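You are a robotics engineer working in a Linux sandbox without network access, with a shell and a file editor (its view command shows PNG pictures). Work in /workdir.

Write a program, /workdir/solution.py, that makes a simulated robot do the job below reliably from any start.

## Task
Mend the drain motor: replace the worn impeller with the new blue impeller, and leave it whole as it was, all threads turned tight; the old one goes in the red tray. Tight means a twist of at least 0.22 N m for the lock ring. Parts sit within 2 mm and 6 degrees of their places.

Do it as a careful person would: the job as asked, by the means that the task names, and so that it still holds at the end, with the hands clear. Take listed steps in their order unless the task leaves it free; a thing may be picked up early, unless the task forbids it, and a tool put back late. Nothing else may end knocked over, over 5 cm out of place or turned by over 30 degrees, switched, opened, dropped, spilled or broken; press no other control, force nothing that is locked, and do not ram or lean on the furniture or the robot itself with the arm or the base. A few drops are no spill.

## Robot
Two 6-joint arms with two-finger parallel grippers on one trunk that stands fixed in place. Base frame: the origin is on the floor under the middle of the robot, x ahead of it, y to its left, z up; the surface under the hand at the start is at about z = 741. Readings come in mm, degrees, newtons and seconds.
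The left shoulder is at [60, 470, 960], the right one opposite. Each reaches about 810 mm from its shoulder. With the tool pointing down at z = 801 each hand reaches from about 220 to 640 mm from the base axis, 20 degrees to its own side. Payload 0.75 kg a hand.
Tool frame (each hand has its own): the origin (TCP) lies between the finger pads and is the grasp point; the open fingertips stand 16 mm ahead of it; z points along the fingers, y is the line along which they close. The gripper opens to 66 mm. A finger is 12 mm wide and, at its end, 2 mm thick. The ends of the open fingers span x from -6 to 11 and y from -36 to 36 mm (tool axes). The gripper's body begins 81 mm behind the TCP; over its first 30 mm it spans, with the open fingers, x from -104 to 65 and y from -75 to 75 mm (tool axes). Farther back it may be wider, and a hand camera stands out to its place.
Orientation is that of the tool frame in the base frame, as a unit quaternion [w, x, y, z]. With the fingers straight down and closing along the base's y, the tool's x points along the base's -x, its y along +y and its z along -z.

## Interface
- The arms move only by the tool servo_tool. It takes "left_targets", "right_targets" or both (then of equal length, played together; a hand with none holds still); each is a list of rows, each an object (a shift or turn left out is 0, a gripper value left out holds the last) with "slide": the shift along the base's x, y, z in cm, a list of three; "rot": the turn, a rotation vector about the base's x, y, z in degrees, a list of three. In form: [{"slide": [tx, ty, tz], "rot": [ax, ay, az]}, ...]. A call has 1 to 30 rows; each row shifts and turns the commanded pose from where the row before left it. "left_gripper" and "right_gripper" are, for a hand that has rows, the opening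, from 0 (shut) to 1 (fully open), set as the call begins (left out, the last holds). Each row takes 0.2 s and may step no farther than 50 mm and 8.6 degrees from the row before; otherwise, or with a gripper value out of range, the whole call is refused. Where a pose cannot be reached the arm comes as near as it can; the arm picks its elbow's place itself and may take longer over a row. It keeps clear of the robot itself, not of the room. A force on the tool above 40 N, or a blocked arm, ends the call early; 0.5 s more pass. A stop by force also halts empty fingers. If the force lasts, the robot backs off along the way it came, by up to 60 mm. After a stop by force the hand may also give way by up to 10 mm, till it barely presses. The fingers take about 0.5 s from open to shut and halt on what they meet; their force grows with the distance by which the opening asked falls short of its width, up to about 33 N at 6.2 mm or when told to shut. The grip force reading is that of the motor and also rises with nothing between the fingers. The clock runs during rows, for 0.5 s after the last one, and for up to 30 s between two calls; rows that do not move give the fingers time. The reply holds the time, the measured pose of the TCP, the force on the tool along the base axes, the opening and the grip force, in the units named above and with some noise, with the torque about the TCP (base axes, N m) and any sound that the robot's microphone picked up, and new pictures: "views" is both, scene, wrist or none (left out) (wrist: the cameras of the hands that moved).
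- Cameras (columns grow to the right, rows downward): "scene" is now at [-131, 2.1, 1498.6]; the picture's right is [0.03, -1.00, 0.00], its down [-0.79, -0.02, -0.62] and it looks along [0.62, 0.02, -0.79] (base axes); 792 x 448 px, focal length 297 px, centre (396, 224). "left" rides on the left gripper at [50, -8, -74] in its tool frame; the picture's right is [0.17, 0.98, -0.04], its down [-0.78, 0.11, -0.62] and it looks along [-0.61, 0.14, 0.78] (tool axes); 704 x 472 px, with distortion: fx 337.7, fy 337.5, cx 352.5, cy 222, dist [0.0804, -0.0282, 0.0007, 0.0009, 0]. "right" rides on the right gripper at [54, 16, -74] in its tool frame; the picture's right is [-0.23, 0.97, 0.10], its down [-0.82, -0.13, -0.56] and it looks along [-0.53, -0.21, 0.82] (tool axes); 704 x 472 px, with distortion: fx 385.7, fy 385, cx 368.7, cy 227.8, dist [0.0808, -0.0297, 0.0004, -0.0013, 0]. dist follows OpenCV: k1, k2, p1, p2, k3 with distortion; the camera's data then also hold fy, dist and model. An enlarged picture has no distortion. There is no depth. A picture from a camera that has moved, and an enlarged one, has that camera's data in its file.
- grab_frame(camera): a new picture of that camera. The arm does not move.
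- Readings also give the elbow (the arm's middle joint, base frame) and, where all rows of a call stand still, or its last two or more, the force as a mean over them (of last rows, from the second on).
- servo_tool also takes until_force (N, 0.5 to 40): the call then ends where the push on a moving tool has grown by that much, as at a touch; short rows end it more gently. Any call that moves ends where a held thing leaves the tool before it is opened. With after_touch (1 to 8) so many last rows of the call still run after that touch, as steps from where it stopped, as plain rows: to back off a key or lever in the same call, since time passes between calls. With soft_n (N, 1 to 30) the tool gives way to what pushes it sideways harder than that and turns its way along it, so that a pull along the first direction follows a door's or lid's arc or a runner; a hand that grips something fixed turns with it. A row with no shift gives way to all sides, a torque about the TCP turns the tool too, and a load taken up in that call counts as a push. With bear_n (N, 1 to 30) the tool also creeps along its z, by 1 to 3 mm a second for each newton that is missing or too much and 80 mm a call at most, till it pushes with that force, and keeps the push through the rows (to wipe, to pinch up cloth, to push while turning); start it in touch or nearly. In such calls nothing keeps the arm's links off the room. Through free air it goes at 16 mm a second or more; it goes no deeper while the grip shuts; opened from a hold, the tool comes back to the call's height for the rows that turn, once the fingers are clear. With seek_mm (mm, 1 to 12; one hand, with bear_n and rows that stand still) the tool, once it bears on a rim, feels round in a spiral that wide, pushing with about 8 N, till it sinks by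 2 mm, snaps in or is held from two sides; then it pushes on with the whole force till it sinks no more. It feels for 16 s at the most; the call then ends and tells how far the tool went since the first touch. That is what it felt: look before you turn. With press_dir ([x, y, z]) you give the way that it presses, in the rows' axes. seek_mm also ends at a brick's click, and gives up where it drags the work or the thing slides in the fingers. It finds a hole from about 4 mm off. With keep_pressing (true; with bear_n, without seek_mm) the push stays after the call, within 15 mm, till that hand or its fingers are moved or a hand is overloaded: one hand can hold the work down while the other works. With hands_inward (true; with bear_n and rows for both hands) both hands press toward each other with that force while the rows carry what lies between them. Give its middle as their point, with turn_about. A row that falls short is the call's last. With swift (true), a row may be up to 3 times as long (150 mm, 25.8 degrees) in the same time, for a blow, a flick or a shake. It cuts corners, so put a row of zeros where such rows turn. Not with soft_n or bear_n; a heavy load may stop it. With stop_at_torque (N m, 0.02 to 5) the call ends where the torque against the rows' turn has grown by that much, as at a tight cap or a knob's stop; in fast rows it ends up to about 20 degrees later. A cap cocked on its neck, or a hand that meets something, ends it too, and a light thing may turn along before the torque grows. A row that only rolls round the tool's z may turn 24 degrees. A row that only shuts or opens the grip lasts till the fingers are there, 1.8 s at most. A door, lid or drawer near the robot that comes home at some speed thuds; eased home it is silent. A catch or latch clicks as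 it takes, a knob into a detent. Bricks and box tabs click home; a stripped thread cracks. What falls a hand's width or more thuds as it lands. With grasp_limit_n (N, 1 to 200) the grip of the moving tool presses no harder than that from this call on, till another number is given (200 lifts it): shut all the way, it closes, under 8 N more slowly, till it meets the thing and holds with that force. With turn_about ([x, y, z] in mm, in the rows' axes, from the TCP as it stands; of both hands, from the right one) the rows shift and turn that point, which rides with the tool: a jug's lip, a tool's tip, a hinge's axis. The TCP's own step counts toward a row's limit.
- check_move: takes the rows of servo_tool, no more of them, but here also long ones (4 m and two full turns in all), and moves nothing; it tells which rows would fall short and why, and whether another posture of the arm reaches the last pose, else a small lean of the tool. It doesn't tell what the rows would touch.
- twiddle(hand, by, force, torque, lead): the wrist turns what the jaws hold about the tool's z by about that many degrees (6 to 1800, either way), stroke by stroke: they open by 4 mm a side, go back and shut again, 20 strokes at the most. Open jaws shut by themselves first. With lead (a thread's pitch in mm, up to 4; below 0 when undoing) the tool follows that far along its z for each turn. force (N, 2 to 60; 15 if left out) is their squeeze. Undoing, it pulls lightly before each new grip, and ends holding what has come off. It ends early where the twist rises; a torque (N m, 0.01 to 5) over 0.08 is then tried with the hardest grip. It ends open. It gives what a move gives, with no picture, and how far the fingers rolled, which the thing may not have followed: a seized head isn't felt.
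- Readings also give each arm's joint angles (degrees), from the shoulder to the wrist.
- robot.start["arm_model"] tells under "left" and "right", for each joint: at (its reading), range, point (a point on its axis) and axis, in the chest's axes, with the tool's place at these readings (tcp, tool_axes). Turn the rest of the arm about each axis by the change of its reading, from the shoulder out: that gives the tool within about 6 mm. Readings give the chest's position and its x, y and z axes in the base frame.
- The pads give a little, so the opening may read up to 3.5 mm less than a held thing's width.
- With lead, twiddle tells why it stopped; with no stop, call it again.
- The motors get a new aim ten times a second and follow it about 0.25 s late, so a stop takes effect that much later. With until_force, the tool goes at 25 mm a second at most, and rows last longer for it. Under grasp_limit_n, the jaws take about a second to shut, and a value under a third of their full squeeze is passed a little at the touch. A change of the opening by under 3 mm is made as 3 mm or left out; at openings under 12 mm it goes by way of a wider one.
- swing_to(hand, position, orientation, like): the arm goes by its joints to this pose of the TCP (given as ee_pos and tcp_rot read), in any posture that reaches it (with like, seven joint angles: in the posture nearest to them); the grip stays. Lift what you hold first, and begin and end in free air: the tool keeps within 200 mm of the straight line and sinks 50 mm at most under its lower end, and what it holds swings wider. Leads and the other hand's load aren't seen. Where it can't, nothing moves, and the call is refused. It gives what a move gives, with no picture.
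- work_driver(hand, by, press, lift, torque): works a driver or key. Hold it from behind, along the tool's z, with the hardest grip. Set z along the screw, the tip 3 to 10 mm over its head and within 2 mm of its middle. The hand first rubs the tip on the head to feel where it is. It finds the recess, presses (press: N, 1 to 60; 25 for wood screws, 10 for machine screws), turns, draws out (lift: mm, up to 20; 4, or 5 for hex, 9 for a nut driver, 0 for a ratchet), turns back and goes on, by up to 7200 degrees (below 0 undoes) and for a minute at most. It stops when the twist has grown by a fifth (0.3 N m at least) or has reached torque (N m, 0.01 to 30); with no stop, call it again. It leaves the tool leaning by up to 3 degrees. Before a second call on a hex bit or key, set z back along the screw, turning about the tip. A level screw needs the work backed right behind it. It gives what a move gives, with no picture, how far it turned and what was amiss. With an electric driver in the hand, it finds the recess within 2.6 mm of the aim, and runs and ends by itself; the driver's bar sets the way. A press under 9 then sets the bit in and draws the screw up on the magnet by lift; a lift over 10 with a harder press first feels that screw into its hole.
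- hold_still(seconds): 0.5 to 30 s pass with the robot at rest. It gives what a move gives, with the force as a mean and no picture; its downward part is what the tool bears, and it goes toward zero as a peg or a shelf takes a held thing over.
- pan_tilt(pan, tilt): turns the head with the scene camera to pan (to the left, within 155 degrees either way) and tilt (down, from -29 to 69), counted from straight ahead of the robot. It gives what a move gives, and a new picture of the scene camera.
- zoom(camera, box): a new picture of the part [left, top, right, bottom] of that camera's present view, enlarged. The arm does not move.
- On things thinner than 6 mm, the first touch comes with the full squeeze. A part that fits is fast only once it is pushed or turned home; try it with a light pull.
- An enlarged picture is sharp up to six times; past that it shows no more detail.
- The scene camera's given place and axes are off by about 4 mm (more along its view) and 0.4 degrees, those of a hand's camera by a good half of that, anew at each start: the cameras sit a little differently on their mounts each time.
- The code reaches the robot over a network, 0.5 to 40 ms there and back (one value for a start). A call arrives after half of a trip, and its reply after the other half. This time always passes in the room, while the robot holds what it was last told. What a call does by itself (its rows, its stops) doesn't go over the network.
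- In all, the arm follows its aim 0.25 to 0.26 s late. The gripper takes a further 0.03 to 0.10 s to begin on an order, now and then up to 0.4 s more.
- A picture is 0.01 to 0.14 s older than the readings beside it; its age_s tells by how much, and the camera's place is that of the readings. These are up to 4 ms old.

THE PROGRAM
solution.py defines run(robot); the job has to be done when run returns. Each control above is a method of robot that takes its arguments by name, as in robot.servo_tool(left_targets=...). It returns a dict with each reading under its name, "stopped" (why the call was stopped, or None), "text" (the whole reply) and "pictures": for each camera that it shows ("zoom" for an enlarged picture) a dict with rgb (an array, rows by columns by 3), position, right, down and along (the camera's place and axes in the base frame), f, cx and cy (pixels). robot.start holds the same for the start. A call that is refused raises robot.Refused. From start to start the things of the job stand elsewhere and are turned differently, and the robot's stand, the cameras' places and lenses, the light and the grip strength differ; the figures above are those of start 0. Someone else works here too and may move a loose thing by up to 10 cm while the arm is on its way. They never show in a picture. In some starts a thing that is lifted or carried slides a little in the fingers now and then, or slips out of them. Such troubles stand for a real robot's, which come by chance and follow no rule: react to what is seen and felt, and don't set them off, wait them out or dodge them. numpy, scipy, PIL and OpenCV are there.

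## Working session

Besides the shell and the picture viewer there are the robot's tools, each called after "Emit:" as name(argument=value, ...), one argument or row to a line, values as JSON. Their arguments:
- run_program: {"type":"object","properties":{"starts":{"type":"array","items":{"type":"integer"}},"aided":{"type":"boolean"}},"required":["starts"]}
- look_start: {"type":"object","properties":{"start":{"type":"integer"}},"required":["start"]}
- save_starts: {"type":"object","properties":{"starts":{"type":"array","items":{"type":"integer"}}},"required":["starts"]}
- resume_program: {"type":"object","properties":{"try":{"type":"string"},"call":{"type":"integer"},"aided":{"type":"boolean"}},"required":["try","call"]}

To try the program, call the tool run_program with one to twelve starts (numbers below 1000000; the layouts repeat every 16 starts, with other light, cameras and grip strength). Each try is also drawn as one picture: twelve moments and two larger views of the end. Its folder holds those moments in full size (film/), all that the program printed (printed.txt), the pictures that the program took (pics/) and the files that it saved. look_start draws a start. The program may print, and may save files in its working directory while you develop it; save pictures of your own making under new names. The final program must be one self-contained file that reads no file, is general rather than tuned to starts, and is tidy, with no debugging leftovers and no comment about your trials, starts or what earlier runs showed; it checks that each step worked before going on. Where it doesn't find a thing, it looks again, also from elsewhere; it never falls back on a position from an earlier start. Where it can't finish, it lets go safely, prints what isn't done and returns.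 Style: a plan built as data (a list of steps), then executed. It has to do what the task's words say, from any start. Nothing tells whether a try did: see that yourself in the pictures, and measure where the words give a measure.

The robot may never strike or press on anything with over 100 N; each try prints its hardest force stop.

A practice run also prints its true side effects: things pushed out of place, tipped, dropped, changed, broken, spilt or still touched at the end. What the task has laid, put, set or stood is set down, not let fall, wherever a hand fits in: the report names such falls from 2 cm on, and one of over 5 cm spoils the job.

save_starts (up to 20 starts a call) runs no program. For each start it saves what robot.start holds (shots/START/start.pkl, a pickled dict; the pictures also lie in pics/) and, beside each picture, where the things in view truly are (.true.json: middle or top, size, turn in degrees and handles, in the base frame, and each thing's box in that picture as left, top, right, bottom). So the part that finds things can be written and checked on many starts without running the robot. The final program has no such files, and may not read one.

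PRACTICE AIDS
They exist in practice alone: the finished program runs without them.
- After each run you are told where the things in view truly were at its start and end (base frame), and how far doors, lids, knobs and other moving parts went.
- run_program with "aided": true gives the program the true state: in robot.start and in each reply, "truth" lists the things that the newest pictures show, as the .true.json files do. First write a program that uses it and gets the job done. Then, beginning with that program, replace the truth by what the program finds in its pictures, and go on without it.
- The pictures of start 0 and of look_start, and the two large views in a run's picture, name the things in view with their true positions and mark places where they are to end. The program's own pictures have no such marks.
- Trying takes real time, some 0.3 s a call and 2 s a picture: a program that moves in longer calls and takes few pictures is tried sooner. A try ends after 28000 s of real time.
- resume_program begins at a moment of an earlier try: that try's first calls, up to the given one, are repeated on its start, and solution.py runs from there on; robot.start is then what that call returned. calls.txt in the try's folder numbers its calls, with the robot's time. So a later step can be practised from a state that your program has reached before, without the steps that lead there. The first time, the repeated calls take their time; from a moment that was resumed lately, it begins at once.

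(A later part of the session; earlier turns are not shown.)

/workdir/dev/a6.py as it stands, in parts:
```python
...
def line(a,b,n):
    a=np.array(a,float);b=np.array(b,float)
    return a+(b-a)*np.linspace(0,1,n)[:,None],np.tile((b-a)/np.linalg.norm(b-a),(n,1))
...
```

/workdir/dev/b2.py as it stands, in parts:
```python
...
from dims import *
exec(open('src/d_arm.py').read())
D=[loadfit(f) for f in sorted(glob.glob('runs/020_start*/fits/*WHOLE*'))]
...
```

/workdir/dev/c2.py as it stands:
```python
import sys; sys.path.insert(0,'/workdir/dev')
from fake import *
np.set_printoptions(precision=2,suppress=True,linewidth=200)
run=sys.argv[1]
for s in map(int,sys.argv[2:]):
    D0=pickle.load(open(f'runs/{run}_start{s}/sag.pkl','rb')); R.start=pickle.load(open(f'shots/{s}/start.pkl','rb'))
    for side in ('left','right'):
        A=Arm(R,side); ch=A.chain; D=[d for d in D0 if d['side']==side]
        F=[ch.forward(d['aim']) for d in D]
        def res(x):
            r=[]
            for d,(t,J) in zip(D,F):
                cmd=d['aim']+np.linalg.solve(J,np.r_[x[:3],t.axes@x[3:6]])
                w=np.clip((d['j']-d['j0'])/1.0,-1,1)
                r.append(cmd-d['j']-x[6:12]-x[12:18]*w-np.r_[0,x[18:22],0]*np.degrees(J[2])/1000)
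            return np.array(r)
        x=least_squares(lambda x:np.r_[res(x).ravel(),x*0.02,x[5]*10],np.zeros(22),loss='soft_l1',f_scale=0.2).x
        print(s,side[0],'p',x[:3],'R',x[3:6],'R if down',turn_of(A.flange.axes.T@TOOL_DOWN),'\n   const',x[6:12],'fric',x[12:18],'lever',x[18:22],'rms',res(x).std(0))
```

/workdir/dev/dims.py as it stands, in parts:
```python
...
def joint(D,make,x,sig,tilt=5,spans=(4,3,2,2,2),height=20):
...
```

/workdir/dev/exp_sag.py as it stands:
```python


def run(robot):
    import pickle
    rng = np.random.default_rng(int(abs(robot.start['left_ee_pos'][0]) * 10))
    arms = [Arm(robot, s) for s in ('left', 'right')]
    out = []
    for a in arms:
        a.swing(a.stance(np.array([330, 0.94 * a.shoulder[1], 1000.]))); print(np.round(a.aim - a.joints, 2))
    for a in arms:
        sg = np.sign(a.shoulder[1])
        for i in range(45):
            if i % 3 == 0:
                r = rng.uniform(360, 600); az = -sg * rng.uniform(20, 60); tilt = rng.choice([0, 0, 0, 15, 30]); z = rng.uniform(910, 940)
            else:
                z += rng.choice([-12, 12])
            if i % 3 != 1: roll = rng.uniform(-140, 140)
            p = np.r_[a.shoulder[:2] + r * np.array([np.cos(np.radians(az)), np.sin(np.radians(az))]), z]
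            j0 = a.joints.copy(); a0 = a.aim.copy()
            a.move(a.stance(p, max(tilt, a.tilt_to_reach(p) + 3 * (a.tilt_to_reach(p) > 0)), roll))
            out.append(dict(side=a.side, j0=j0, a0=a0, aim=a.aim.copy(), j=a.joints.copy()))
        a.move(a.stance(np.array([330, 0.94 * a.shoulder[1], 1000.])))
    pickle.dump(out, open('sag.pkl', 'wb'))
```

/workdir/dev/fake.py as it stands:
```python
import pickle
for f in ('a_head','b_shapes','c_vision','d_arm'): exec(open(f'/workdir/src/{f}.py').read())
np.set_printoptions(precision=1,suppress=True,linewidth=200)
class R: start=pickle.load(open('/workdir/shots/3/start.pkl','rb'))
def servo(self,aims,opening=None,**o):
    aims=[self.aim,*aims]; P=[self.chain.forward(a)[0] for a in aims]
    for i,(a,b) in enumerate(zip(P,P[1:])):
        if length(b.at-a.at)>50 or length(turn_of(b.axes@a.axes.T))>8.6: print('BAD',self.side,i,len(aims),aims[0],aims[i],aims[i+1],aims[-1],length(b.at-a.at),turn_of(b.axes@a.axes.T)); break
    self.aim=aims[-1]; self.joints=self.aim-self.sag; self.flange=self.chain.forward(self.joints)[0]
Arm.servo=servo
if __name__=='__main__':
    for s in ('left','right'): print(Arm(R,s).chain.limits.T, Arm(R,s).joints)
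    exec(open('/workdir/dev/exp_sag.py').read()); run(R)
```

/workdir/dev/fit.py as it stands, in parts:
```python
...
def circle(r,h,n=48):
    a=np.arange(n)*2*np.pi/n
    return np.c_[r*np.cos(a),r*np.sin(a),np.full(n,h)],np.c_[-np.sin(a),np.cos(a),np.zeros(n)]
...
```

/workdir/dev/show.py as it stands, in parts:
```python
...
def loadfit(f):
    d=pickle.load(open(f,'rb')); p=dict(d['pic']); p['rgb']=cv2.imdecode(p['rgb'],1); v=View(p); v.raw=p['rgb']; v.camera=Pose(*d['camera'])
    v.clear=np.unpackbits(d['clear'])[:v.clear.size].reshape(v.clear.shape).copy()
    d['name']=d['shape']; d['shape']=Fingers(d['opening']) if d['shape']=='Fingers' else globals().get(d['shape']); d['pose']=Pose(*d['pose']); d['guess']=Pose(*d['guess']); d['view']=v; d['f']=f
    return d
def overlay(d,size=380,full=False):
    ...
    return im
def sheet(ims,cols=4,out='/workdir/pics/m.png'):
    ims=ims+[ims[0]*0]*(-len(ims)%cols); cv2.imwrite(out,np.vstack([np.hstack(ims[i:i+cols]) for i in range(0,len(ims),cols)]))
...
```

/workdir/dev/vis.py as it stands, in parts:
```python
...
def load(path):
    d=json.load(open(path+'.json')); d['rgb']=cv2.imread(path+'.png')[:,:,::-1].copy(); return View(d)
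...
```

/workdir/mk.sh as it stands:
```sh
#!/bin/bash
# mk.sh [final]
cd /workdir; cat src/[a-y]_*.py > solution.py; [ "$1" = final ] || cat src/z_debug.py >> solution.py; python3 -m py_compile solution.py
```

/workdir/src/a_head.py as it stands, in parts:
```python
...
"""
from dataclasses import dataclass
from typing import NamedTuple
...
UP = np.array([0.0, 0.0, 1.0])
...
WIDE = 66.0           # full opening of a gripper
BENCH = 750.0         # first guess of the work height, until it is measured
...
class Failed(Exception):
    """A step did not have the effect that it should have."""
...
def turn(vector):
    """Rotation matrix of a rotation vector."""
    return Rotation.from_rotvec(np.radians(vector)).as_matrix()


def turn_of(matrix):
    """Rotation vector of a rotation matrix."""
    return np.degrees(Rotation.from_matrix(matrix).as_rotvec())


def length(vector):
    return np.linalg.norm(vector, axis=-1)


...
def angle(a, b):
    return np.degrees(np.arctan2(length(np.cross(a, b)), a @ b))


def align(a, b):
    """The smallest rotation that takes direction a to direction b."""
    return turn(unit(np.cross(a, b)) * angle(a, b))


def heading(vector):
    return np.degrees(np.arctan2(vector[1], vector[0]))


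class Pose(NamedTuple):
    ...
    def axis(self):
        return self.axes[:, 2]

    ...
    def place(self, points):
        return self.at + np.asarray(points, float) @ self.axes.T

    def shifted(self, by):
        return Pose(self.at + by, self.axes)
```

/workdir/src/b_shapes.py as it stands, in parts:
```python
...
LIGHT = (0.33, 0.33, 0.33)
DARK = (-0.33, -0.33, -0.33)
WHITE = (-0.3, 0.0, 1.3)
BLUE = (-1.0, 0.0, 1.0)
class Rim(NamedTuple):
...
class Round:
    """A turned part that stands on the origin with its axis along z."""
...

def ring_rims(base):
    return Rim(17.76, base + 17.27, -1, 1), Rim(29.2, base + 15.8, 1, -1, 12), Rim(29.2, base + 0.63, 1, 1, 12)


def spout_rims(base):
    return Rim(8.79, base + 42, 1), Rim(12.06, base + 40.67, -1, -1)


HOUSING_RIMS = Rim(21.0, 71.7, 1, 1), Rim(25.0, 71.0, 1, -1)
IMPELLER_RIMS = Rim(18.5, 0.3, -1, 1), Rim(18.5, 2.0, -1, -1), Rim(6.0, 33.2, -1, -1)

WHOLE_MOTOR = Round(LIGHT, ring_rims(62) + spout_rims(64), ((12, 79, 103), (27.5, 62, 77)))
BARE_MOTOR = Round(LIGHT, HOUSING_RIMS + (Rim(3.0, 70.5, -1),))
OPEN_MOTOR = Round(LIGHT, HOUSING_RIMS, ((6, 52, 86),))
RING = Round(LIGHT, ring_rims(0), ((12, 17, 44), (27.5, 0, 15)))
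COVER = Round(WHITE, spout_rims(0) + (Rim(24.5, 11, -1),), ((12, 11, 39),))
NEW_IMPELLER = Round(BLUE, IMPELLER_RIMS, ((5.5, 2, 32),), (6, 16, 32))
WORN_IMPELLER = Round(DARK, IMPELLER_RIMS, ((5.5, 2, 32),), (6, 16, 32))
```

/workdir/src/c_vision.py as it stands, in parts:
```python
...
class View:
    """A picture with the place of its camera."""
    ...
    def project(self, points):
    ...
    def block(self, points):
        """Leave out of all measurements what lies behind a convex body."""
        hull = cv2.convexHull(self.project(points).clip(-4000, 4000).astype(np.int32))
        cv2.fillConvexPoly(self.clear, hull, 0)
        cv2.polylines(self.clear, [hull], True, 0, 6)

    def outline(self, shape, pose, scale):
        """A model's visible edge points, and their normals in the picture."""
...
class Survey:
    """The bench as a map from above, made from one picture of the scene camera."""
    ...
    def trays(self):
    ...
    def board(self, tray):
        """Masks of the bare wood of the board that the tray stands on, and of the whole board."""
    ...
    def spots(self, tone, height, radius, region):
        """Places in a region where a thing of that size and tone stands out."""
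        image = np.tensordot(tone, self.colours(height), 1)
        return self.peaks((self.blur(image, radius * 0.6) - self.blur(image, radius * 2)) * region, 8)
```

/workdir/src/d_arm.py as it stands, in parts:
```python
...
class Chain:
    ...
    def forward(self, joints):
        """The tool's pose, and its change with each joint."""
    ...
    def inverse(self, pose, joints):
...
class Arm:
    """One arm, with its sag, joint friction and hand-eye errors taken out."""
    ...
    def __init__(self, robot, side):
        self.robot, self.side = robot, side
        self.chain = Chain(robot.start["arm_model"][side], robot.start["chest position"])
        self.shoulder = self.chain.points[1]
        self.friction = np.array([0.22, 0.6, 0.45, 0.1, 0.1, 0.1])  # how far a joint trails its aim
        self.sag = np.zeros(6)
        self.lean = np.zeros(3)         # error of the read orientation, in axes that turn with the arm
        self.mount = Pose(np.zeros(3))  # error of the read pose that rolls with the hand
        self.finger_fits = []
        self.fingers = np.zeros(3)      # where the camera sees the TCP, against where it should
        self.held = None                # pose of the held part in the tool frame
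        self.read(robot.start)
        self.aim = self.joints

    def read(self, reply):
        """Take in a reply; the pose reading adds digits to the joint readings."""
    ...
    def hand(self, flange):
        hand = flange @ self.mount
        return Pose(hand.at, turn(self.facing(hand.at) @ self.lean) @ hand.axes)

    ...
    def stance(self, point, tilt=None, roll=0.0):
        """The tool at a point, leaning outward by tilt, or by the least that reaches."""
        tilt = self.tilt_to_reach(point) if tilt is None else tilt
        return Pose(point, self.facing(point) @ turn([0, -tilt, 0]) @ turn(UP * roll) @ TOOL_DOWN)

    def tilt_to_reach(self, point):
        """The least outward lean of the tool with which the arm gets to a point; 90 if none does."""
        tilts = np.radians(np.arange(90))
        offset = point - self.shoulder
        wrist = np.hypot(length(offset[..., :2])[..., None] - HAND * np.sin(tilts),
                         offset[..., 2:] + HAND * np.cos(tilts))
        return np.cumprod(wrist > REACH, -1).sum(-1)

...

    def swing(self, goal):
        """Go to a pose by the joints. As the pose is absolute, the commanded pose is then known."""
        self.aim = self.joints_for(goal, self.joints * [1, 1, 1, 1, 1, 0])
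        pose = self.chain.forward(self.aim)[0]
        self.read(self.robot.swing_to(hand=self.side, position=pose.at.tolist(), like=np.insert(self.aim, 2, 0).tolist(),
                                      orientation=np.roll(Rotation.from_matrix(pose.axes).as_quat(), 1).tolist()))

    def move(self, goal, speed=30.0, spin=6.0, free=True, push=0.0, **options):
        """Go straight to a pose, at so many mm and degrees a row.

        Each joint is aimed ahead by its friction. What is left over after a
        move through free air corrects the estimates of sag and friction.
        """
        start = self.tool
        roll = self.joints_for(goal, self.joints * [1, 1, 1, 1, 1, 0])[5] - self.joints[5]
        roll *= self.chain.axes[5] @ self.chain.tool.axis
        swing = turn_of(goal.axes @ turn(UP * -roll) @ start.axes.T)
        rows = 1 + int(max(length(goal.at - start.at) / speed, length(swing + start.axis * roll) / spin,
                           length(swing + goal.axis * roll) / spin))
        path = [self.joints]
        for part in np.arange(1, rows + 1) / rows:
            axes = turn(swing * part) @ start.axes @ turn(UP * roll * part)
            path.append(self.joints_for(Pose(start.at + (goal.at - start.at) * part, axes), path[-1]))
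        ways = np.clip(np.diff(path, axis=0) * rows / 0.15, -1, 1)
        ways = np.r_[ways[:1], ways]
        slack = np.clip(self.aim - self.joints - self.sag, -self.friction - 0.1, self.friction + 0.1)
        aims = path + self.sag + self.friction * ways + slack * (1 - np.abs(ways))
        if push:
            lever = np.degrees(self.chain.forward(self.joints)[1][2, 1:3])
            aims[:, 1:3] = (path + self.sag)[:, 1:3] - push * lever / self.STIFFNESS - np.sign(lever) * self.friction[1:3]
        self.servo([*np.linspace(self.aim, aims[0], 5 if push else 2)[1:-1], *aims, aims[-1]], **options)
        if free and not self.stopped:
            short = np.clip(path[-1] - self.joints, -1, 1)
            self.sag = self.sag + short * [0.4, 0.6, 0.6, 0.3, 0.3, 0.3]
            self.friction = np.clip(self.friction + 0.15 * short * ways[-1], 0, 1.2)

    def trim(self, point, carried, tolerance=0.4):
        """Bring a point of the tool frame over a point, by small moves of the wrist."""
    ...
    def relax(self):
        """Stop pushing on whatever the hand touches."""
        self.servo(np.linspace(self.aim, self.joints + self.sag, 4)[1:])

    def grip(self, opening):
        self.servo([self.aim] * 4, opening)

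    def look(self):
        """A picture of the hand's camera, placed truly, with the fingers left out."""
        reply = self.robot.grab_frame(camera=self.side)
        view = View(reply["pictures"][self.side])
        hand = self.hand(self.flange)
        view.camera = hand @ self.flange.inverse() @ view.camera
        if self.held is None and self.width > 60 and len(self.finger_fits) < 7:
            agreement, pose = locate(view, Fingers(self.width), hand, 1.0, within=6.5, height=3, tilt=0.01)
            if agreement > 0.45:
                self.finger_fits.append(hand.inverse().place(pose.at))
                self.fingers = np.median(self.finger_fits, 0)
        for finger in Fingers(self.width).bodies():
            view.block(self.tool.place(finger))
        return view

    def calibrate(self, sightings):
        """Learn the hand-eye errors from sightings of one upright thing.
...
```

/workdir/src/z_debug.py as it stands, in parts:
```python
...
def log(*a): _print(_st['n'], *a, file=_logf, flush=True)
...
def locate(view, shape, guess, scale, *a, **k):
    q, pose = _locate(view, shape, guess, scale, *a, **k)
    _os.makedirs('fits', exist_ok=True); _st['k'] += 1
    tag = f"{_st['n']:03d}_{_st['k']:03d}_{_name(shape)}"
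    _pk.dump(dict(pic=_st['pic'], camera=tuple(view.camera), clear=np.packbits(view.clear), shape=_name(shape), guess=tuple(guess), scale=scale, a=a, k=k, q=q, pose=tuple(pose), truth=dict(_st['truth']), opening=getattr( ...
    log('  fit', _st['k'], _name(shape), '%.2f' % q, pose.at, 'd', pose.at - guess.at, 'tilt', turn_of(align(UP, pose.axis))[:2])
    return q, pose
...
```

Emit:
run_program(
  starts=[0,1,2],
  aided=true,
)

```text
start 0: the program ran to its end; ended at 333 s after 107 calls; force stops 0; side effects: none; picture: runs/025_start0/film.png
truly, at the start (base frame, mm): drain motor middle [390.0, 101.0, 786.0], turned -80.0 degrees; blue impeller middle [516.0, -56.0, 768.0], turned -17.0 degrees; pump cover middle [390.0, 101.0, 833.0], turned -80.0 degrees; lock ring middle [390.0, 101.0, 819.0], turned -80.0 degrees; worn impeller middle [390.0, 101.0, 818.0], turned -80.0 degrees; scrap top [388.0, -94.0, 755.0], turned -19.0 degrees; red tray middle [388.0, -94.0, 762.0], turned -19.0 degrees; drain motor parts board middle [381.0, 61.0, 751.0], turned -93.0 degrees; drain motor leaflet middle [705.0, 67.0, 873.0], turned -92.0 degrees
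truly, at the end (base frame, mm): drain motor middle [390.0, 101.0, 786.0], turned -80.0 degrees; blue impeller middle [516.0, -56.0, 768.0], turned -17.0 degrees; pump cover middle [390.0, 101.0, 833.0], turned -80.0 degrees; lock ring middle [390.0, 101.0, 819.0], turned -80.0 degrees; worn impeller middle [390.0, 101.0, 818.0], turned -80.0 degrees; scrap top [388.0, -94.0, 755.0], turned -19.0 degrees; red tray middle [388.0, -94.0, 762.0], turned -19.0 degrees
[-0.28 -1.1   0.18  0.09 -0.38 -0.62]
[-0.33 -1.12  0.17  0.11 -0.26 -0.56]

start 1: the program ran to its end; ended at 319 s after 105 calls; force stops 0; side effects: none; picture: runs/025_start1/film.png
truly, at the start (base frame, mm): drain motor middle [389.0, 30.0, 798.0], turned -96.0 degrees; blue impeller middle [538.0, -71.0, 780.0], turned -11.0 degrees; pump cover middle [389.0, 30.0, 845.0], turned -96.0 degrees; lock ring middle [389.0, 30.0, 831.0], turned -96.0 degrees; worn impeller middle [389.0, 30.0, 829.0], turned -96.0 degrees; scrap top [378.0, -160.0, 768.0], turned -104.0 degrees; red tray middle [378.0, -160.0, 775.0], turned -104.0 degrees; drain motor parts board middle [440.0, 49.0, 763.0], turned -106.0 degrees; drain motor leaflet middle [744.0, 40.0, 886.0], turned -100.0 degrees
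truly, at the end (base frame, mm): drain motor middle [389.0, 30.0, 798.0], turned -96.0 degrees; blue impeller middle [538.0, -71.0, 780.0], turned -11.0 degrees; pump cover middle [389.0, 30.0, 845.0], turned -96.0 degrees; lock ring middle [389.0, 30.0, 831.0], turned -96.0 degrees; worn impeller middle [389.0, 30.0, 829.0], turned -96.0 degrees; scrap top [378.0, -160.0, 768.0], turned -104.0 degrees; red tray middle [378.0, -160.0, 775.0], turned -104.0 degrees
[-0.27 -0.94 -0.05  0.01 -0.17 -0.25]
[-0.44 -1.   -0.05  0.11 -0.1  -0.52]

start 2: the program ran to its end; ended at 321 s after 108 calls; force stops 0; side effects: none; picture: runs/025_start2/film.png
truly, at the start (base frame, mm): drain motor middle [365.0, 91.0, 785.0], turned -54.0 degrees; blue impeller middle [516.0, 51.0, 767.0], turned 129.0 degrees; pump cover middle [365.0, 91.0, 832.0], turned -54.0 degrees; lock ring middle [365.0, 91.0, 818.0], turned -54.0 degrees; worn impeller middle [365.0, 91.0, 817.0], turned -54.0 degrees; scrap top [405.0, -123.0, 754.0], turned 114.0 degrees; red tray middle [405.0, -123.0, 761.0], turned 114.0 degrees; drain motor parts board middle [389.0, 92.0, 750.0], turned -83.0 degrees; drain motor leaflet middle [708.0, 47.0, 873.0], turned -84.0 degrees
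truly, at the end (base frame, mm): drain motor middle [365.0, 91.0, 785.0], turned -54.0 degrees; blue impeller middle [516.0, 51.0, 767.0], turned 129.0 degrees; pump cover middle [365.0, 91.0, 832.0], turned -54.0 degrees; lock ring middle [365.0, 91.0, 818.0], turned -54.0 degrees; worn impeller middle [365.0, 91.0, 817.0], turned -54.0 degrees; scrap top [405.0, -123.0, 754.0], turned 114.0 degrees; red tray middle [405.0, -123.0, 761.0], turned 114.0 degrees; drain motor parts board middle [389.0, 92.0, 750.0], turned -83.0 degrees
[-0.41 -1.04  0.13  0.23 -0.16 -0.53]
[-0.35 -1.22  0.27  0.12 -0.23 -0.42]
```

```bash
cd /workdir && sed -i 's/x\*0.003\]/x*0.02,x[5]*10]/' dev/c2.py && python3 dev/c2.py 025 0 1 2
```

```text
0 l p [ 0.94  2.12 -0.81] R [-0.12 -0.01 -0.  ] R if down [ 0.83 -1.07 -0.26] 
   const [-0.24  0.79 -0.51  0.08 -0.19 -0.24] fric [ 0.24  0.61  0.51 -0.19  0.15  0.38] lever [ 3.53 -0.14  1.69  1.98] rms [0.15 0.36 0.29 0.13 0.26 0.24]
0 r p [ 1.37 -1.34  4.16] R [-0.07 -0.05 -0.  ] R if down [-1.08 -0.94  0.58] 
   const [-0.25 -0.22 -0.92  0.12  0.38 -0.36] fric [ 0.32  0.65  0.52 -0.02  0.12  0.43] lever [ 2.52 -0.98  0.66  1.72] rms [0.2  0.34 0.33 0.18 0.34 0.3 ]
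1 l p [0.18 1.78 4.93] R [-0.03  0.03  0.  ] R if down [ 0.97 -0.82 -0.08] 
   const [ 0.14 -1.06  0.14 -0.06  0.62  0.03] fric [ 0.31  0.57  0.47 -0.19  0.16  0.32] lever [ 0.88  3.41  1.31 -1.95] rms [0.27 0.4  0.35 0.21 0.28 0.33]
1 r p [1.41 1.87 4.15] R [-0.   -0.01  0.  ] R if down [-1.   -0.87  0.23] 
   const [-0.06 -0.75  0.66  0.04  0.67  0.17] fric [ 0.31  0.43  0.51 -0.28 -0.01  0.32] lever [1.38 4.15 1.09 2.51] rms [0.27 0.61 0.83 0.18 0.39 0.32]
2 l p [ 0.13 -0.27  5.3 ] R [-0.07  0.02  0.  ] R if down [ 1.02 -0.79 -0.24] 
   const [ 0.09 -1.63 -2.07 -0.04  1.15 -0.05] fric [ 0.2   0.63  0.54 -0.21  0.07  0.35] lever [ 0.01 -3.57  2.23  5.04] rms [0.21 0.57 0.45 0.16 0.25 0.3 ]
2 r p [ 0.27 -0.85  5.25] R [ 0.01  0.01 -0.  ] R if down [-1.03 -0.83  0.38] 
   const [-0.02 -0.27 -1.23  0.09  1.02 -0.03] fric [ 0.26  0.74  0.54 -0.24  0.01  0.39] lever [ 2.2   0.49  0.62 -0.55] rms [0.17 0.43 0.29 0.14 0.31 0.27]
```

```bash
cd /workdir && cat > dev/c3.py <<'EOF'
import sys; sys.path.insert(0,'/workdir/dev')
from fake import *
import matplotlib; matplotlib.use('Agg'); import matplotlib.pyplot as plt
fig,ax=plt.subplots(6,3,figsize=(18,11))
for k,(s,side) in enumerate(((0,'left'),(1,'right'),(2,'left'))):
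    D=[d for d in pickle.load(open(f'runs/{sys.argv[1]}_start{s}/sag.pkl','rb')) if d['side']==side]
    E=np.array([d['aim']-d['j'] for d in D]); W=np.array([np.clip(d['j']-d['j0'],-1,1) for d in D])
    for j in range(6): ax[j,k].plot(E[:,j],'k',lw=.3); ax[j,k].scatter(range(len(D)),E[:,j],c=W[:,j],cmap='coolwarm',vmin=-1,vmax=1); ax[j,k].grid()
plt.tight_layout(); plt.savefig('pics/m.png',dpi=80)
EOF
python3 dev/c3.py 025 && echo ok
```

```text
Traceback (most recent call last):
  File "/workdir/dev/c3.py", line 3, in <module>
    import matplotlib; matplotlib.use('Agg'); import matplotlib.pyplot as plt
    ^^^^^^^^^^^^^^^^^
ModuleNotFoundError: No module named 'matplotlib'
```

```bash
cd /workdir && cat > dev/c3.py <<'EOF'
import sys; sys.path.insert(0,'/workdir/dev')
from fake import *
im=np.full((6*150,1500,3),255,np.uint8)
for k,(s,side) in enumerate(((0,'left'),(1,'right'),(2,'left'))):
    D=[d for d in pickle.load(open(f'runs/{sys.argv[1]}_start{s}/sag.pkl','rb')) if d['side']==side]
    E=np.array([d['aim']-d['j'] for d in D]); W=np.array([np.clip(d['j']-d['j0'],-1,1) for d in D])
    for j in range(6):
        sc=25 if j in(1,2) else 60
        for y in (-1,0,1): cv2.line(im,(k*500,75+150*j-y*sc),(k*500+470,75+150*j-y*sc),(200,200,200) if y else (0,0,0))
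        for i in range(len(D)): cv2.circle(im,(k*500+10+i*10,int(75+150*j-E[i,j]*sc)),4,(int(127-127*W[i,j]),int(200*(1-abs(W[i,j]))),int(127+127*W[i,j])),-1)
cv2.imwrite('pics/m.png',im)
EOF
python3 dev/c3.py 025 && echo ok
```

```text
ok
```

View /workdir/pics/m.png

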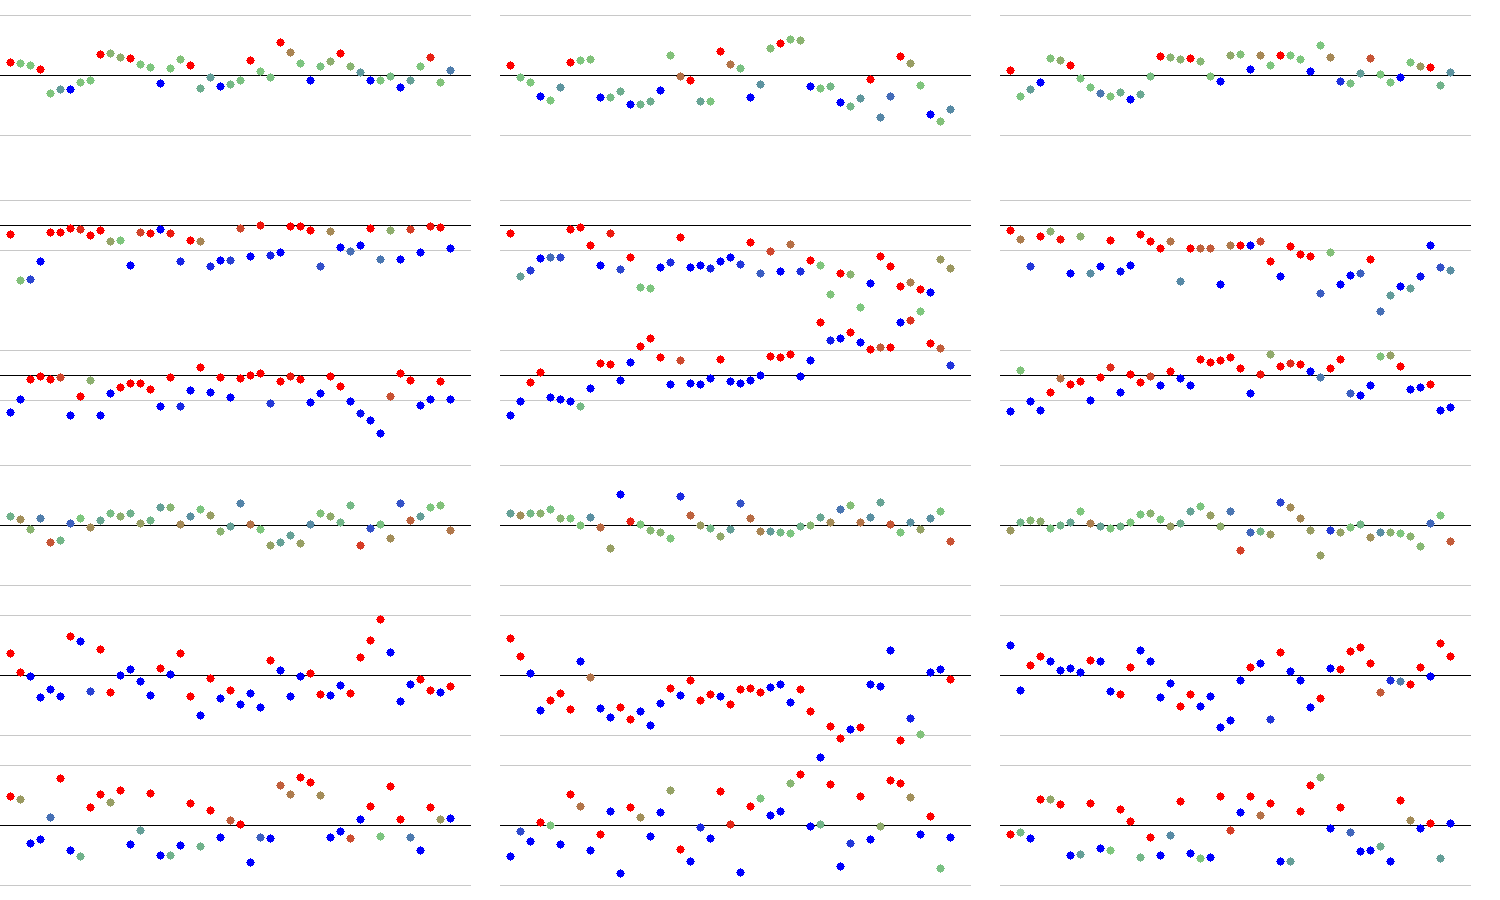

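```bash
cd /workdir && cat > dev/b3.py <<'EOF'
import sys; sys.path.insert(0,'/workdir/dev')
from dims import *
D=[loadfit(f) for f in sorted(glob.glob('runs/020_start*/fits/*WHOLE*'))]
def make(x): return Round(LIGHT,(Rim(x[0],x[1],-1,1),Rim(29.2,x[2],1,-1,12),Rim(x[3],x[1],1,1,12),Rim(x[4],106,1),Rim(x[5],x[6],-1,-1)),((12,x[1],103),(27.5,62,x[1]-2)))
x=[17.76,79.27,77.8,27.8,8.79,12.06,104.67]
for d in D: d['q'],d['pose']=locate(d['view'],make(x),d['guess'],1,*d['a'])
x=joint(D,make,x,2)
sheet([overlay(d,300) for d in D[::2]][:10],5)
EOF
python3 dev/b3.py
```

```text
dims [ 17.75  79.19  77.52  27.69   8.76  12.04 104.6 ] sd [0.02 0.1  0.14 0.03 0.02 0.02 0.05] q [0.76 0.76 0.75 0.68 0.77 0.68 0.73 0.77 0.74 0.79 0.72 0.79 0.72 0.84 0.79 0.77 0.82 0.73 0.77 0.78 0.81 0.7  0.67 0.75 0.7  0.74 0.65 0.75]
```

View /workdir/pics/m.png

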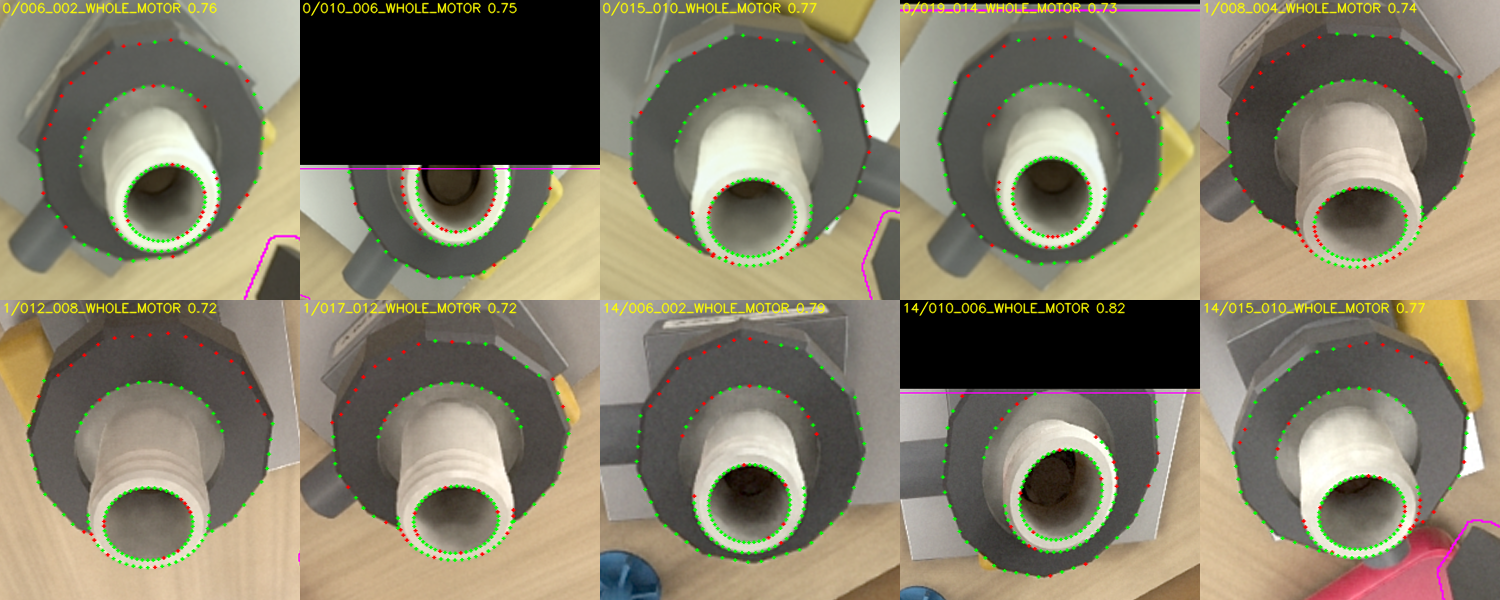

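```bash
cd /workdir && python3 - <<'EOF'
p='src/b_shapes.py'; t=open(p).read()
t=t[:t.index('def ring_rims')]+'''def ring_rims(base):
    return (Rim(17.75, base + 17.2, -1, 1), Rim(27.7, base + 17.2, 1, 1, 12),
            Rim(29.2, base + 15.6, 1, -1, 12), Rim(29.2, base + 0.6, 1, 1, 12))


def spout_rims(base):
    return Rim(8.77, base + 42, 1), Rim(12.05, base + 40.63, -1, -1)


HOUSING_RIMS = Rim(21.0, 71.7, 1, 1), Rim(25.0, 71.0, 1, -1)
IMPELLER_RIMS = Rim(18.5, 0.3, -1, 1), Rim(18.5, 2.0, -1, -1), Rim(6.0, 33.2, -1, -1)

WHOLE_MOTOR = Round(LIGHT, ring_rims(62) + spout_rims(64), ((12, 79, 103), (27.5, 62, 77)))
COVERED_MOTOR = Round(WHITE, spout_rims(64))
OPEN_MOTOR = Round(LIGHT, HOUSING_RIMS, ((6, 52, 86),))
BARE_MOTOR = Round(LIGHT, HOUSING_RIMS + (Rim(3.0, 70.5, -1),))
RING = Round(LIGHT, ring_rims(0), ((12, 17, 44), (27.5, 0, 15)))
COVER = Round(WHITE, spout_rims(0) + (Rim(24.5, 11, -1),), ((12, 11, 39),))
NEW_IMPELLER = Round(BLUE, IMPELLER_RIMS, ((5.5, 2, 32),), (6, 16, 32))
WORN_IMPELLER = Round(DARK, IMPELLER_RIMS, ((5.5, 2, 32),), (6, 16, 32))


'''
t=t.replace("DARK = (-0.33, -0.33, -0.33)","DARK = (-0.7, -0.3, 0.0)")
open(p,'w').write(t)

p='src/d_arm.py'; t=open(p).read()
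t=t.replace("np.array([0.22, 0.6, 0.45, 0.1, 0.1, 0.1])","np.array([0.25, 0.6, 0.5, 0.05, 0.1, 0.35])")
t=t.replace("self.sag = np.zeros(6)","self.sag = np.array([0.0, -1.0, -0.5, 0.0, 0.0, 0.0])       # how far it hangs below it")
t=t.replace("""        self.held = None                # pose of the held part in the tool frame
""","""        self.load = None                # the part in the fingers
        self.held = None                # and its pose in the tool frame
""")
t=t.replace("if self.held is None and self.width > 60","if self.width > 62")
a=t.index("    def swing"); b=t.index("    def move")
t=t[:a]+'''    def anchor(self):
        """Command the present pose absolutely, so that later rows start from a known command."""
        aim = self.joints + self.sag
        pose = self.chain.forward(aim)[0]
        with suppress(self.robot.Refused):
            self.read(self.robot.swing_to(hand=self.side, position=pose.at.tolist(), like=np.insert(aim, 2, 0).tolist(),
                                          orientation=np.roll(Rotation.from_matrix(pose.axes).as_quat(), 1).tolist()))
            self.aim = aim

'''+t[b:]
open(p,'w').write(t)
p='src/a_head.py'; t=open(p).read()
t=t.replace("from dataclasses","from contextlib import suppress\nfrom dataclasses")
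open(p,'w').write(t)
EOF
cat > src/e_job.py <<'EOF'
# ----------------------------------------------------------------- the job

PAD = np.array([2.0, 0.0, 8.0])  # the middle of the finger pads in the tool frame
SEEN = 0.25                      # the share of a model's edges that must agree


@dataclass(eq=False)
class Part:
    """A part of the pump, with nominal sizes."""
    name: str
    shape: Round
    tone: tuple         # how it stands out against the board
    under: Round        # the motor as it looks without this part
    radius: float
    hold: float         # height above its underside at which it is gripped
    width: float        # its width there
    clear: float        # height of its underside above the board where it clears the motor,
    entry: float        # where it starts to engage,
    seat: float         # and where it is home
    peek: tuple         # how far out and up to hold it, for the camera to see past it
    fitted: bool = True
    pose: Pose = None


class Job:
    def __init__(self, robot):
        self.robot = robot
        self.arms = [Arm(robot, side) for side in ("left", "right")]
        self.level, self.scale = BENCH, 1.0
        self.ring = Part("lock ring", RING, DARK, COVERED_MOTOR, 29.2, 11.5, 56.2, 106, 75, 67, (0, 8))
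        self.cover = Part("pump cover", COVER, WHITE, OPEN_MOTOR, 24.5, 31, 24, 86, 72, 64, (28, 20))
        self.worn = Part("worn impeller", WORN_IMPELLER, DARK, BARE_MOTOR, 18.5, 26, 12, 72, 72, 52, (22, 10))
        self.new = Part("blue impeller", NEW_IMPELLER, BLUE, BARE_MOTOR, 18.5, 26, 12, 72, 72, 52, (22, 10), False)
        self.parts = self.ring, self.cover, self.worn, self.new

    # Moving about

    def over_motor(self, height):
        return self.motor + UP * height * self.scale

    def travel(self, arm, goal, **options):
        """Go up, across and down to a pose, with the other arm out of the way."""
        for other in self.arms:
            if other is not arm:
                self.stand_aside(other)
        start = arm.tool
        if length((goal.at - start.at)[:2]) > 45:
            past_motor = length((np.linspace(start.at, goal.at, 30) - self.motor)[:, :2]).min() < 110
            top = self.level + (150 * self.scale if past_motor else 105)
            if start.at[2] < top - 5:
                arm.move(start.shifted(UP * (top - start.at[2])), speed=20)
            arm.anchor()
            if goal.at[2] < top - 5:
                arm.move(goal.shifted(UP * (top - goal.at[2])))
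        arm.move(goal, speed=20, **options)

    def stand_aside(self, arm):
        aside = np.array([330, 0.94 * arm.shoulder[1], BENCH + 250])
        if length(aside - arm.tool.at) > 30:
            rise = self.level + 150 - arm.tool.at[2]
            if rise > 0:
                arm.move(arm.tool.shifted(UP * rise))
            arm.anchor()
            arm.move(arm.stance(aside), speed=40)

    # Looking

    def survey(self):
        for arm in self.arms:
            self.stand_aside(arm)
        scene = View(self.robot.pan_tilt(pan=0, tilt=52)["pictures"]["scene"])
        corners = scene.project([[x, y, self.level] for x in Survey.AREA[0] for y in Survey.AREA[1]])
        box = np.r_[corners.min(0), corners.max(0)].astype(int).tolist()
        self.map = survey = Survey(View(self.robot.zoom(camera="scene", box=box)["pictures"]["zoom"]), self.level)
        self.tray = survey.trays()[0]
        self.bare, self.board = survey.board(self.tray)

    def measure_motor(self):
        self.survey()
        self.motor = self.map.spots(DARK, 45, 28, ndimage.binary_erosion(self.board, iterations=15))[0]
        self.arm = min(self.arms, key=lambda arm: length(self.motor - arm.shoulder) - 30 * (arm.side == "left"))
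        arm, sightings, pose = self.arm, [], Pose(self.motor)
        for height, out, roll, within in ((165, 0, 0, 40), (135, 0, 0, 12), (135, -25, 0, 8), (170, 10, 0, 8),
                                          (135, 0, 110, 10), (135, 0, -110, 10)):
            point = pose.place(UP * 95) + UP * (height - 95) + arm.facing(pose.at)[:, 0] * out
            arm.move(arm.stance(point, roll=roll))
            view = arm.look()
            pose = self.see(view, WHOLE_MOTOR, pose, "motor", within=within)
            sightings.append((arm.flange, arm.hand(arm.flange).inverse() @ view.camera,
                              view.camera.inverse() @ pose @ Pose(UP * 95)))
        middle, self.scale = arm.calibrate(sightings)
        self.motor = middle - UP * 95 * self.scale
        self.level = self.motor[2]
        self.ring.pose = Pose(self.over_motor(62), turn(UP * heading(pose.axes[:, 0])))
        self.map = Survey(self.map.view, self.level)
        self.tray = self.map.trays()[0]
        self.bare, self.board = self.map.board(self.tray)
        self.new.pose = Pose(self.map.spots(BLUE, 12, 16, ndimage.binary_dilation(self.board, iterations=40))[0])
        log('CAL', self.motor, round(self.scale, 4), 'lean', arm.lean, 'mount', arm.mount.at + arm.fingers, 'worst', np.abs(arm.misfit).max().round(1))

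    def see(self, view, shape, guess, name, **search):
        agreement, pose = locate(view, shape, guess, self.scale, **search)
        if agreement < SEEN:
            raise Failed(f"the {name} is not seen where it should be")
        return pose

    def see_motor(self, view, shape):
        self.motor[:2] = self.see(view, shape, Pose(self.motor), "motor", within=10, height=0.5, tilt=0.1).at[:2]

    def see_held(self, arm):
        """Measure how the load sits in the fingers; give the picture with the load left out."""
        part = arm.load
        if abs(arm.width - part.width * self.scale) > 4:
            raise Failed(f"the {part.name} is not in the fingers")
        view = arm.look()
        part.pose = self.see(view, part.shape, arm.tool @ arm.held, part.name, height=3)
        arm.held = arm.tool.inverse() @ part.pose
        if part is not self.ring:
            view.block(view.outline(part.shape, part.pose, self.scale)[0])
        log('  held', arm.held.at, turn_of(align(-UP, arm.held.axis)))
        return view

    def free_spot(self, radius, cost):
        """The cheapest place on the bare board with that much room."""
        room = ndimage.distance_transform_edt(np.pad(self.bare, 1))[1:-1, 1:-1] * Survey.CELL
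        for part in self.parts:
            if not part.fitted:
                room = np.minimum(room, length((self.map.grid - part.pose.at)[..., :2]) - part.radius - 15)
        room = np.minimum(room, length(self.map.grid - self.motor) - 80)
        places = self.map.grid[room > 20]
        return places[np.argmin(cost(places) + 10 * np.maximum(radius - room[room > 20], 0))]

    # Handling

    def grasp_pose(self, arm, part, roll=0.0):
        point = part.pose.place(UP * part.hold * self.scale)
        if part.shape.flats:
            roll += (heading(part.pose.axes[:, 0]) - heading(point - arm.shoulder) - roll) % 30 - 15
        tool = arm.stance(point, arm.tilt_to_reach(np.r_[point[:2], self.level + 105]), roll)
        if angle(part.pose.axis, UP) > 10:
            closing = tool.axes[:, 1]
            square = closing - part.pose.axis * (closing @ part.pose.axis)
            tool = Pose(point, align(closing, square) @ tool.axes)
        return tool @ Pose(-PAD)

    def close_on(self, arm, part, roll=0.0):
        goal = self.grasp_pose(arm, part, roll)
        above = goal.shifted(UP * 20)
        arm.move(above, speed=10, opening=part.width + 16)
        arm.trim(above.place(PAD), PAD, 1.0)
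        arm.move(arm.tool.shifted(goal.place(PAD) - arm.tool.place(PAD)), speed=5)
        arm.trim(goal.place(PAD), PAD, 0.7)
        arm.grip(0)
        if abs(arm.width - part.width * self.scale) > 4:
            raise Failed(f"the fingers missed the {part.name}")
        arm.load, arm.held = part, arm.tool.inverse() @ part.pose

    def let_go(self, arm, rise=30):
        part, arm.load = arm.load, None
        part.pose = arm.tool @ arm.held
        arm.relax()
        arm.grip(part.width + 16)
        arm.move(arm.tool.shifted(UP * rise), speed=8)

    def lower(self, arm, depth):
        """Go down in small steps till the load bears on something, by depth at the most."""
        start = arm.tool
        for down in np.arange(3, depth + 6, 3):
            arm.move(start.shifted(-UP * down), free=False)
            if arm.tool.at[2] - start.at[2] + down > 3:
                break

    def pick(self, arm, part):
        """Take a part that lies loose."""
        self.travel(arm, self.grasp_pose(arm, part).shifted(UP * 55), opening=WIDE)
        part.pose = self.see(arm.look(), part.shape, Pose(part.pose.at), part.name, within=35, leans=(25,))
        arm.move(self.grasp_pose(arm, part).shifted(UP * 27), speed=10)
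        part.pose = self.see(arm.look(), part.shape, part.pose, part.name, within=8)
        self.close_on(arm, part)
        arm.move(arm.tool.shifted(UP * 20), speed=5)
        self.see_held(arm)

    def put(self, arm, spot):
        """Set the load down, by touch."""
        upright = np.degrees(np.arctan2(-arm.held.axis[0], -arm.held.axis[2]))
        tool = arm.stance(spot, max(min(upright, 40), arm.tilt_to_reach(spot + UP * 105)))
        placed = tool @ arm.held
        goal = tool.shifted(spot - placed.at + UP * arm.load.radius * length(placed.axis[:2]))
        self.travel(arm, goal.shifted(UP * 30))
        arm.move(goal.shifted(UP * 12), speed=6)
        self.lower(arm, 30)
        self.let_go(arm)

    def carry_pose(self, point, roll=0.0):
        """The tool's pose that holds the load upright at a point."""
        tool = self.arm.stance(point, 0, roll)
        axes = align((tool @ self.arm.held).axis, UP) @ tool.axes
        return Pose(point - axes @ self.arm.held.at, axes)

    # The steps

    def grip_ring(self, roll):
        arm, ring = self.arm, self.ring
        self.travel(arm, self.grasp_pose(arm, ring, roll).shifted(UP * 30), opening=WIDE)
        view = arm.look()
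        self.see_motor(view, COVERED_MOTOR)
        guess = Pose(np.r_[self.motor[:2], ring.pose.at[2]], turn(UP * heading(ring.pose.axes[:, 0])))
        ring.pose = self.see(view, RING, guess, ring.name, within=2, tilt=0.5)
        log('  RING height', round((ring.pose.at[2] - self.level) / self.scale, 1))
        self.close_on(arm, ring, roll)

    def roll_ring(self, by, **options):
        arm, tool = self.arm, self.arm.tool
        pivot = Pose(tool.place(PAD))
        goal = pivot @ Pose(UP * by / 360 * 1.7, turn(UP * by)) @ pivot.inverse() @ tool
        arm.move(goal, free=False, **options)

    def comes_off(self, arm):
        """Pull lightly on the load, and tell whether it follows."""
        start = arm.tool
        for rise in (7, 14):
            arm.move(start.shifted(UP * rise), speed=3, free=False)
            if arm.tool.at[2] - start.at[2] < rise - 4:
                arm.move(start, speed=3, free=False)
                return False
        return True

    def unscrew(self):
        arm = self.arm
        for stroke in range(9):
            self.grip_ring(-135)
            self.roll_ring(270, push=0 if stroke else 12)
            if stroke and self.comes_off(arm):
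                return
            self.let_go(arm)
        raise Failed("the lock ring does not come off")

    def take_off(self, part):
        arm = self.arm
        if part is self.ring:
            self.unscrew()
        else:
            self.travel(arm, arm.stance(self.over_motor(part.seat + part.hold + 38)), opening=WIDE)
            self.see_motor(arm.look(), self.parts[self.parts.index(part) - 1].under)
            part.pose = Pose(self.over_motor(part.seat))
            self.close_on(arm, part)
            if not self.comes_off(arm):
                raise Failed(f"the {part.name} sticks")
        arm.move(arm.tool.shifted(UP * (part.clear - part.seat)), speed=5)
        self.see_held(arm)
        part.fitted = False

    def set_aside(self, part):
        arm = self.arm
        self.take_off(part)
        self.put(arm, self.free_spot(55, lambda places: length(places - self.motor)
                                     + 3 * np.abs(length((places - arm.shoulder)[:, :2]) - 440).clip(90)))

    def discard(self):
        arm, worn = self.arm, self.worn
        self.take_off(worn)
        if arm.tilt_to_reach(self.tray + UP * 105) > 15:
            other = self.arms[arm is self.arms[0]]
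            self.put(arm, self.relay_spot(other))
            arm = other
            self.pick(arm, worn)
        self.put(arm, self.tray + UP * 4)
        arm.move(arm.tool.shifted(UP * 20), opening=WIDE)
        locate(arm.look(), worn.shape, worn.pose, self.scale, within=10)

    def relay_spot(self, other):
        return self.free_spot(45, lambda places: 40 * self.arm.tilt_to_reach(places + UP * 150)
                              + 4 * other.tilt_to_reach(places + UP * 105) + 0.2 * length(places - self.motor))

    def fetch(self, part):
        for _ in range(3):
            above = part.pose.at + UP * 105
            arm = min(self.arms, key=lambda arm: arm.tilt_to_reach(above) - 5 * (arm is self.arm))
            self.pick(arm, part)
            if arm is self.arm and angle(arm.held.axis, -UP) < 8:
                return
            self.put(arm, self.relay_spot(arm))

    def fit(self, part):
        arm = self.arm
        self.fetch(part)
        for offset in ((0, 0), (0, 0), (1, 0), (-1, 0), (0, 1), (0, -1)):
            out, up = part.peek
            facing = arm.facing(self.motor)
            self.travel(arm, self.carry_pose(self.over_motor(part.clear) + facing @ [out, 0, up]))
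            self.see_motor(self.see_held(arm), part.under)
            arm.move(self.carry_pose(self.over_motor(part.clear + 8)), speed=8)
            mouth = self.over_motor(part.entry + 4) + facing @ [*offset, 0]
            arm.trim(mouth, arm.held.at, 1.0)
            arm.move(arm.tool.shifted(mouth - arm.tool.place(arm.held.at)), speed=5)
            arm.trim(mouth, arm.held.at, 0.3)
            locate(self.see_held(arm), part.under, Pose(self.motor), self.scale, within=3, height=0.5, tilt=0.1)
            self.lower(arm, part.entry - part.seat + 10)
            high = (arm.tool.place(arm.held.at) - self.over_motor(part.seat))[2]
            log('  HIGH', high)
            if high < 3.5:
                break
            arm.move(arm.tool.shifted(UP * (part.clear + 8 - part.seat - high)), speed=5)
        self.let_go(arm)
        arm.move(arm.tool.shifted(UP * 5), opening=WIDE)
        part.pose = self.see(arm.look(), part.shape, Pose(self.over_motor(part.seat)), part.name)
        part.fitted = True

    def tighten(self):
        arm = self.arm
        for stroke in range(7):
            self.grip_ring(135)
            start = arm.tool
            pivot = Pose(start.place(PAD))
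            trace = []
            for by in range(-6, -271, -6):
                Arm_move(arm, pivot @ Pose(UP * by / 360 * 1.7, turn(UP * by)) @ pivot.inverse() @ start, free=False, push=10 if stroke else 4)
                trace.append((round(arm.twist, 2), round(float(arm.aim[5] - arm.joints[5]), 1)))
                if abs(arm.twist) > 0.45:
                    break
            log('  TRACE', trace[::5], trace[-8:])
            done = abs(arm.twist) > 0.45
            self.let_go(arm)
            if done:
                break
        self.stand_aside(arm)


Arm_move = Arm.move


def run(robot):
    job = Job(robot)
    for step, *args in ((job.measure_motor,), (job.set_aside, job.ring), (job.set_aside, job.cover), (job.discard,),
                        (job.fit, job.new), (job.fit, job.cover), (job.fit, job.ring), (job.tighten,)):
        log('STEP', step.__name__, *(a.name for a in args))
        step(*args)
EOF
./mk.sh
```

```text
(no output)
```

Emit:
run_program(
  starts=[0],
  aided=true,
)

```text
start 0: the program ran to its end; ended at 199 s after 105 calls; force stops 0; side effects: dp cover is still touched; picture: runs/026_start0/film.png
truly, at the start (base frame, mm): drain motor middle [390.0, 101.0, 786.0], turned -80.0 degrees; blue impeller middle [516.0, -56.0, 768.0], turned -17.0 degrees; pump cover middle [390.0, 101.0, 833.0], turned -80.0 degrees; lock ring middle [390.0, 101.0, 819.0], turned -80.0 degrees; worn impeller middle [390.0, 101.0, 818.0], turned -80.0 degrees; scrap top [388.0, -94.0, 755.0], turned -19.0 degrees; red tray middle [388.0, -94.0, 762.0], turned -19.0 degrees; drain motor parts board middle [381.0, 61.0, 751.0], turned -93.0 degrees; drain motor leaflet middle [705.0, 67.0, 873.0], turned -92.0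 degrees
truly, at the end (base frame, mm): drain motor middle [385.0, 106.0, 786.0], turned -71.0 degrees; blue impeller middle [516.0, -56.0, 768.0], turned -17.0 degrees; pump cover middle [385.0, 107.0, 833.0], turned -70.0 degrees; lock ring middle [366.0, 241.0, 759.0], turned 157.0 degrees; worn impeller middle [385.0, 106.0, 818.0], turned -71.0 degrees; scrap top [388.0, -94.0, 755.0], turned -19.0 degrees; drain motor parts board middle [381.0, 61.0, 751.0], turned -93.0 degrees; red tray middle [388.0, -94.0, 762.0], turned -19.0 degrees; drain motor leaflet middle [705.0, 67.0, 873.0], turned -92.0 degrees
Traceback (most recent call last):
  File "solution.py", line 956, in run
    try: _run(_Robot(robot))
         ~~~~^^^^^^^^^^^^^^^
  File "solution.py", line 911, in run
    step(*args)
    ~~~~^^^^^^^
  File "solution.py", line 829, in set_aside
    self.take_off(part)
    ~~~~~~~~~~~~~^^^^^^
  File "solution.py", line 822, in take_off
    raise Failed(f"the {part.name} sticks")
<run_path>.Failed: the pump cover sticks
```

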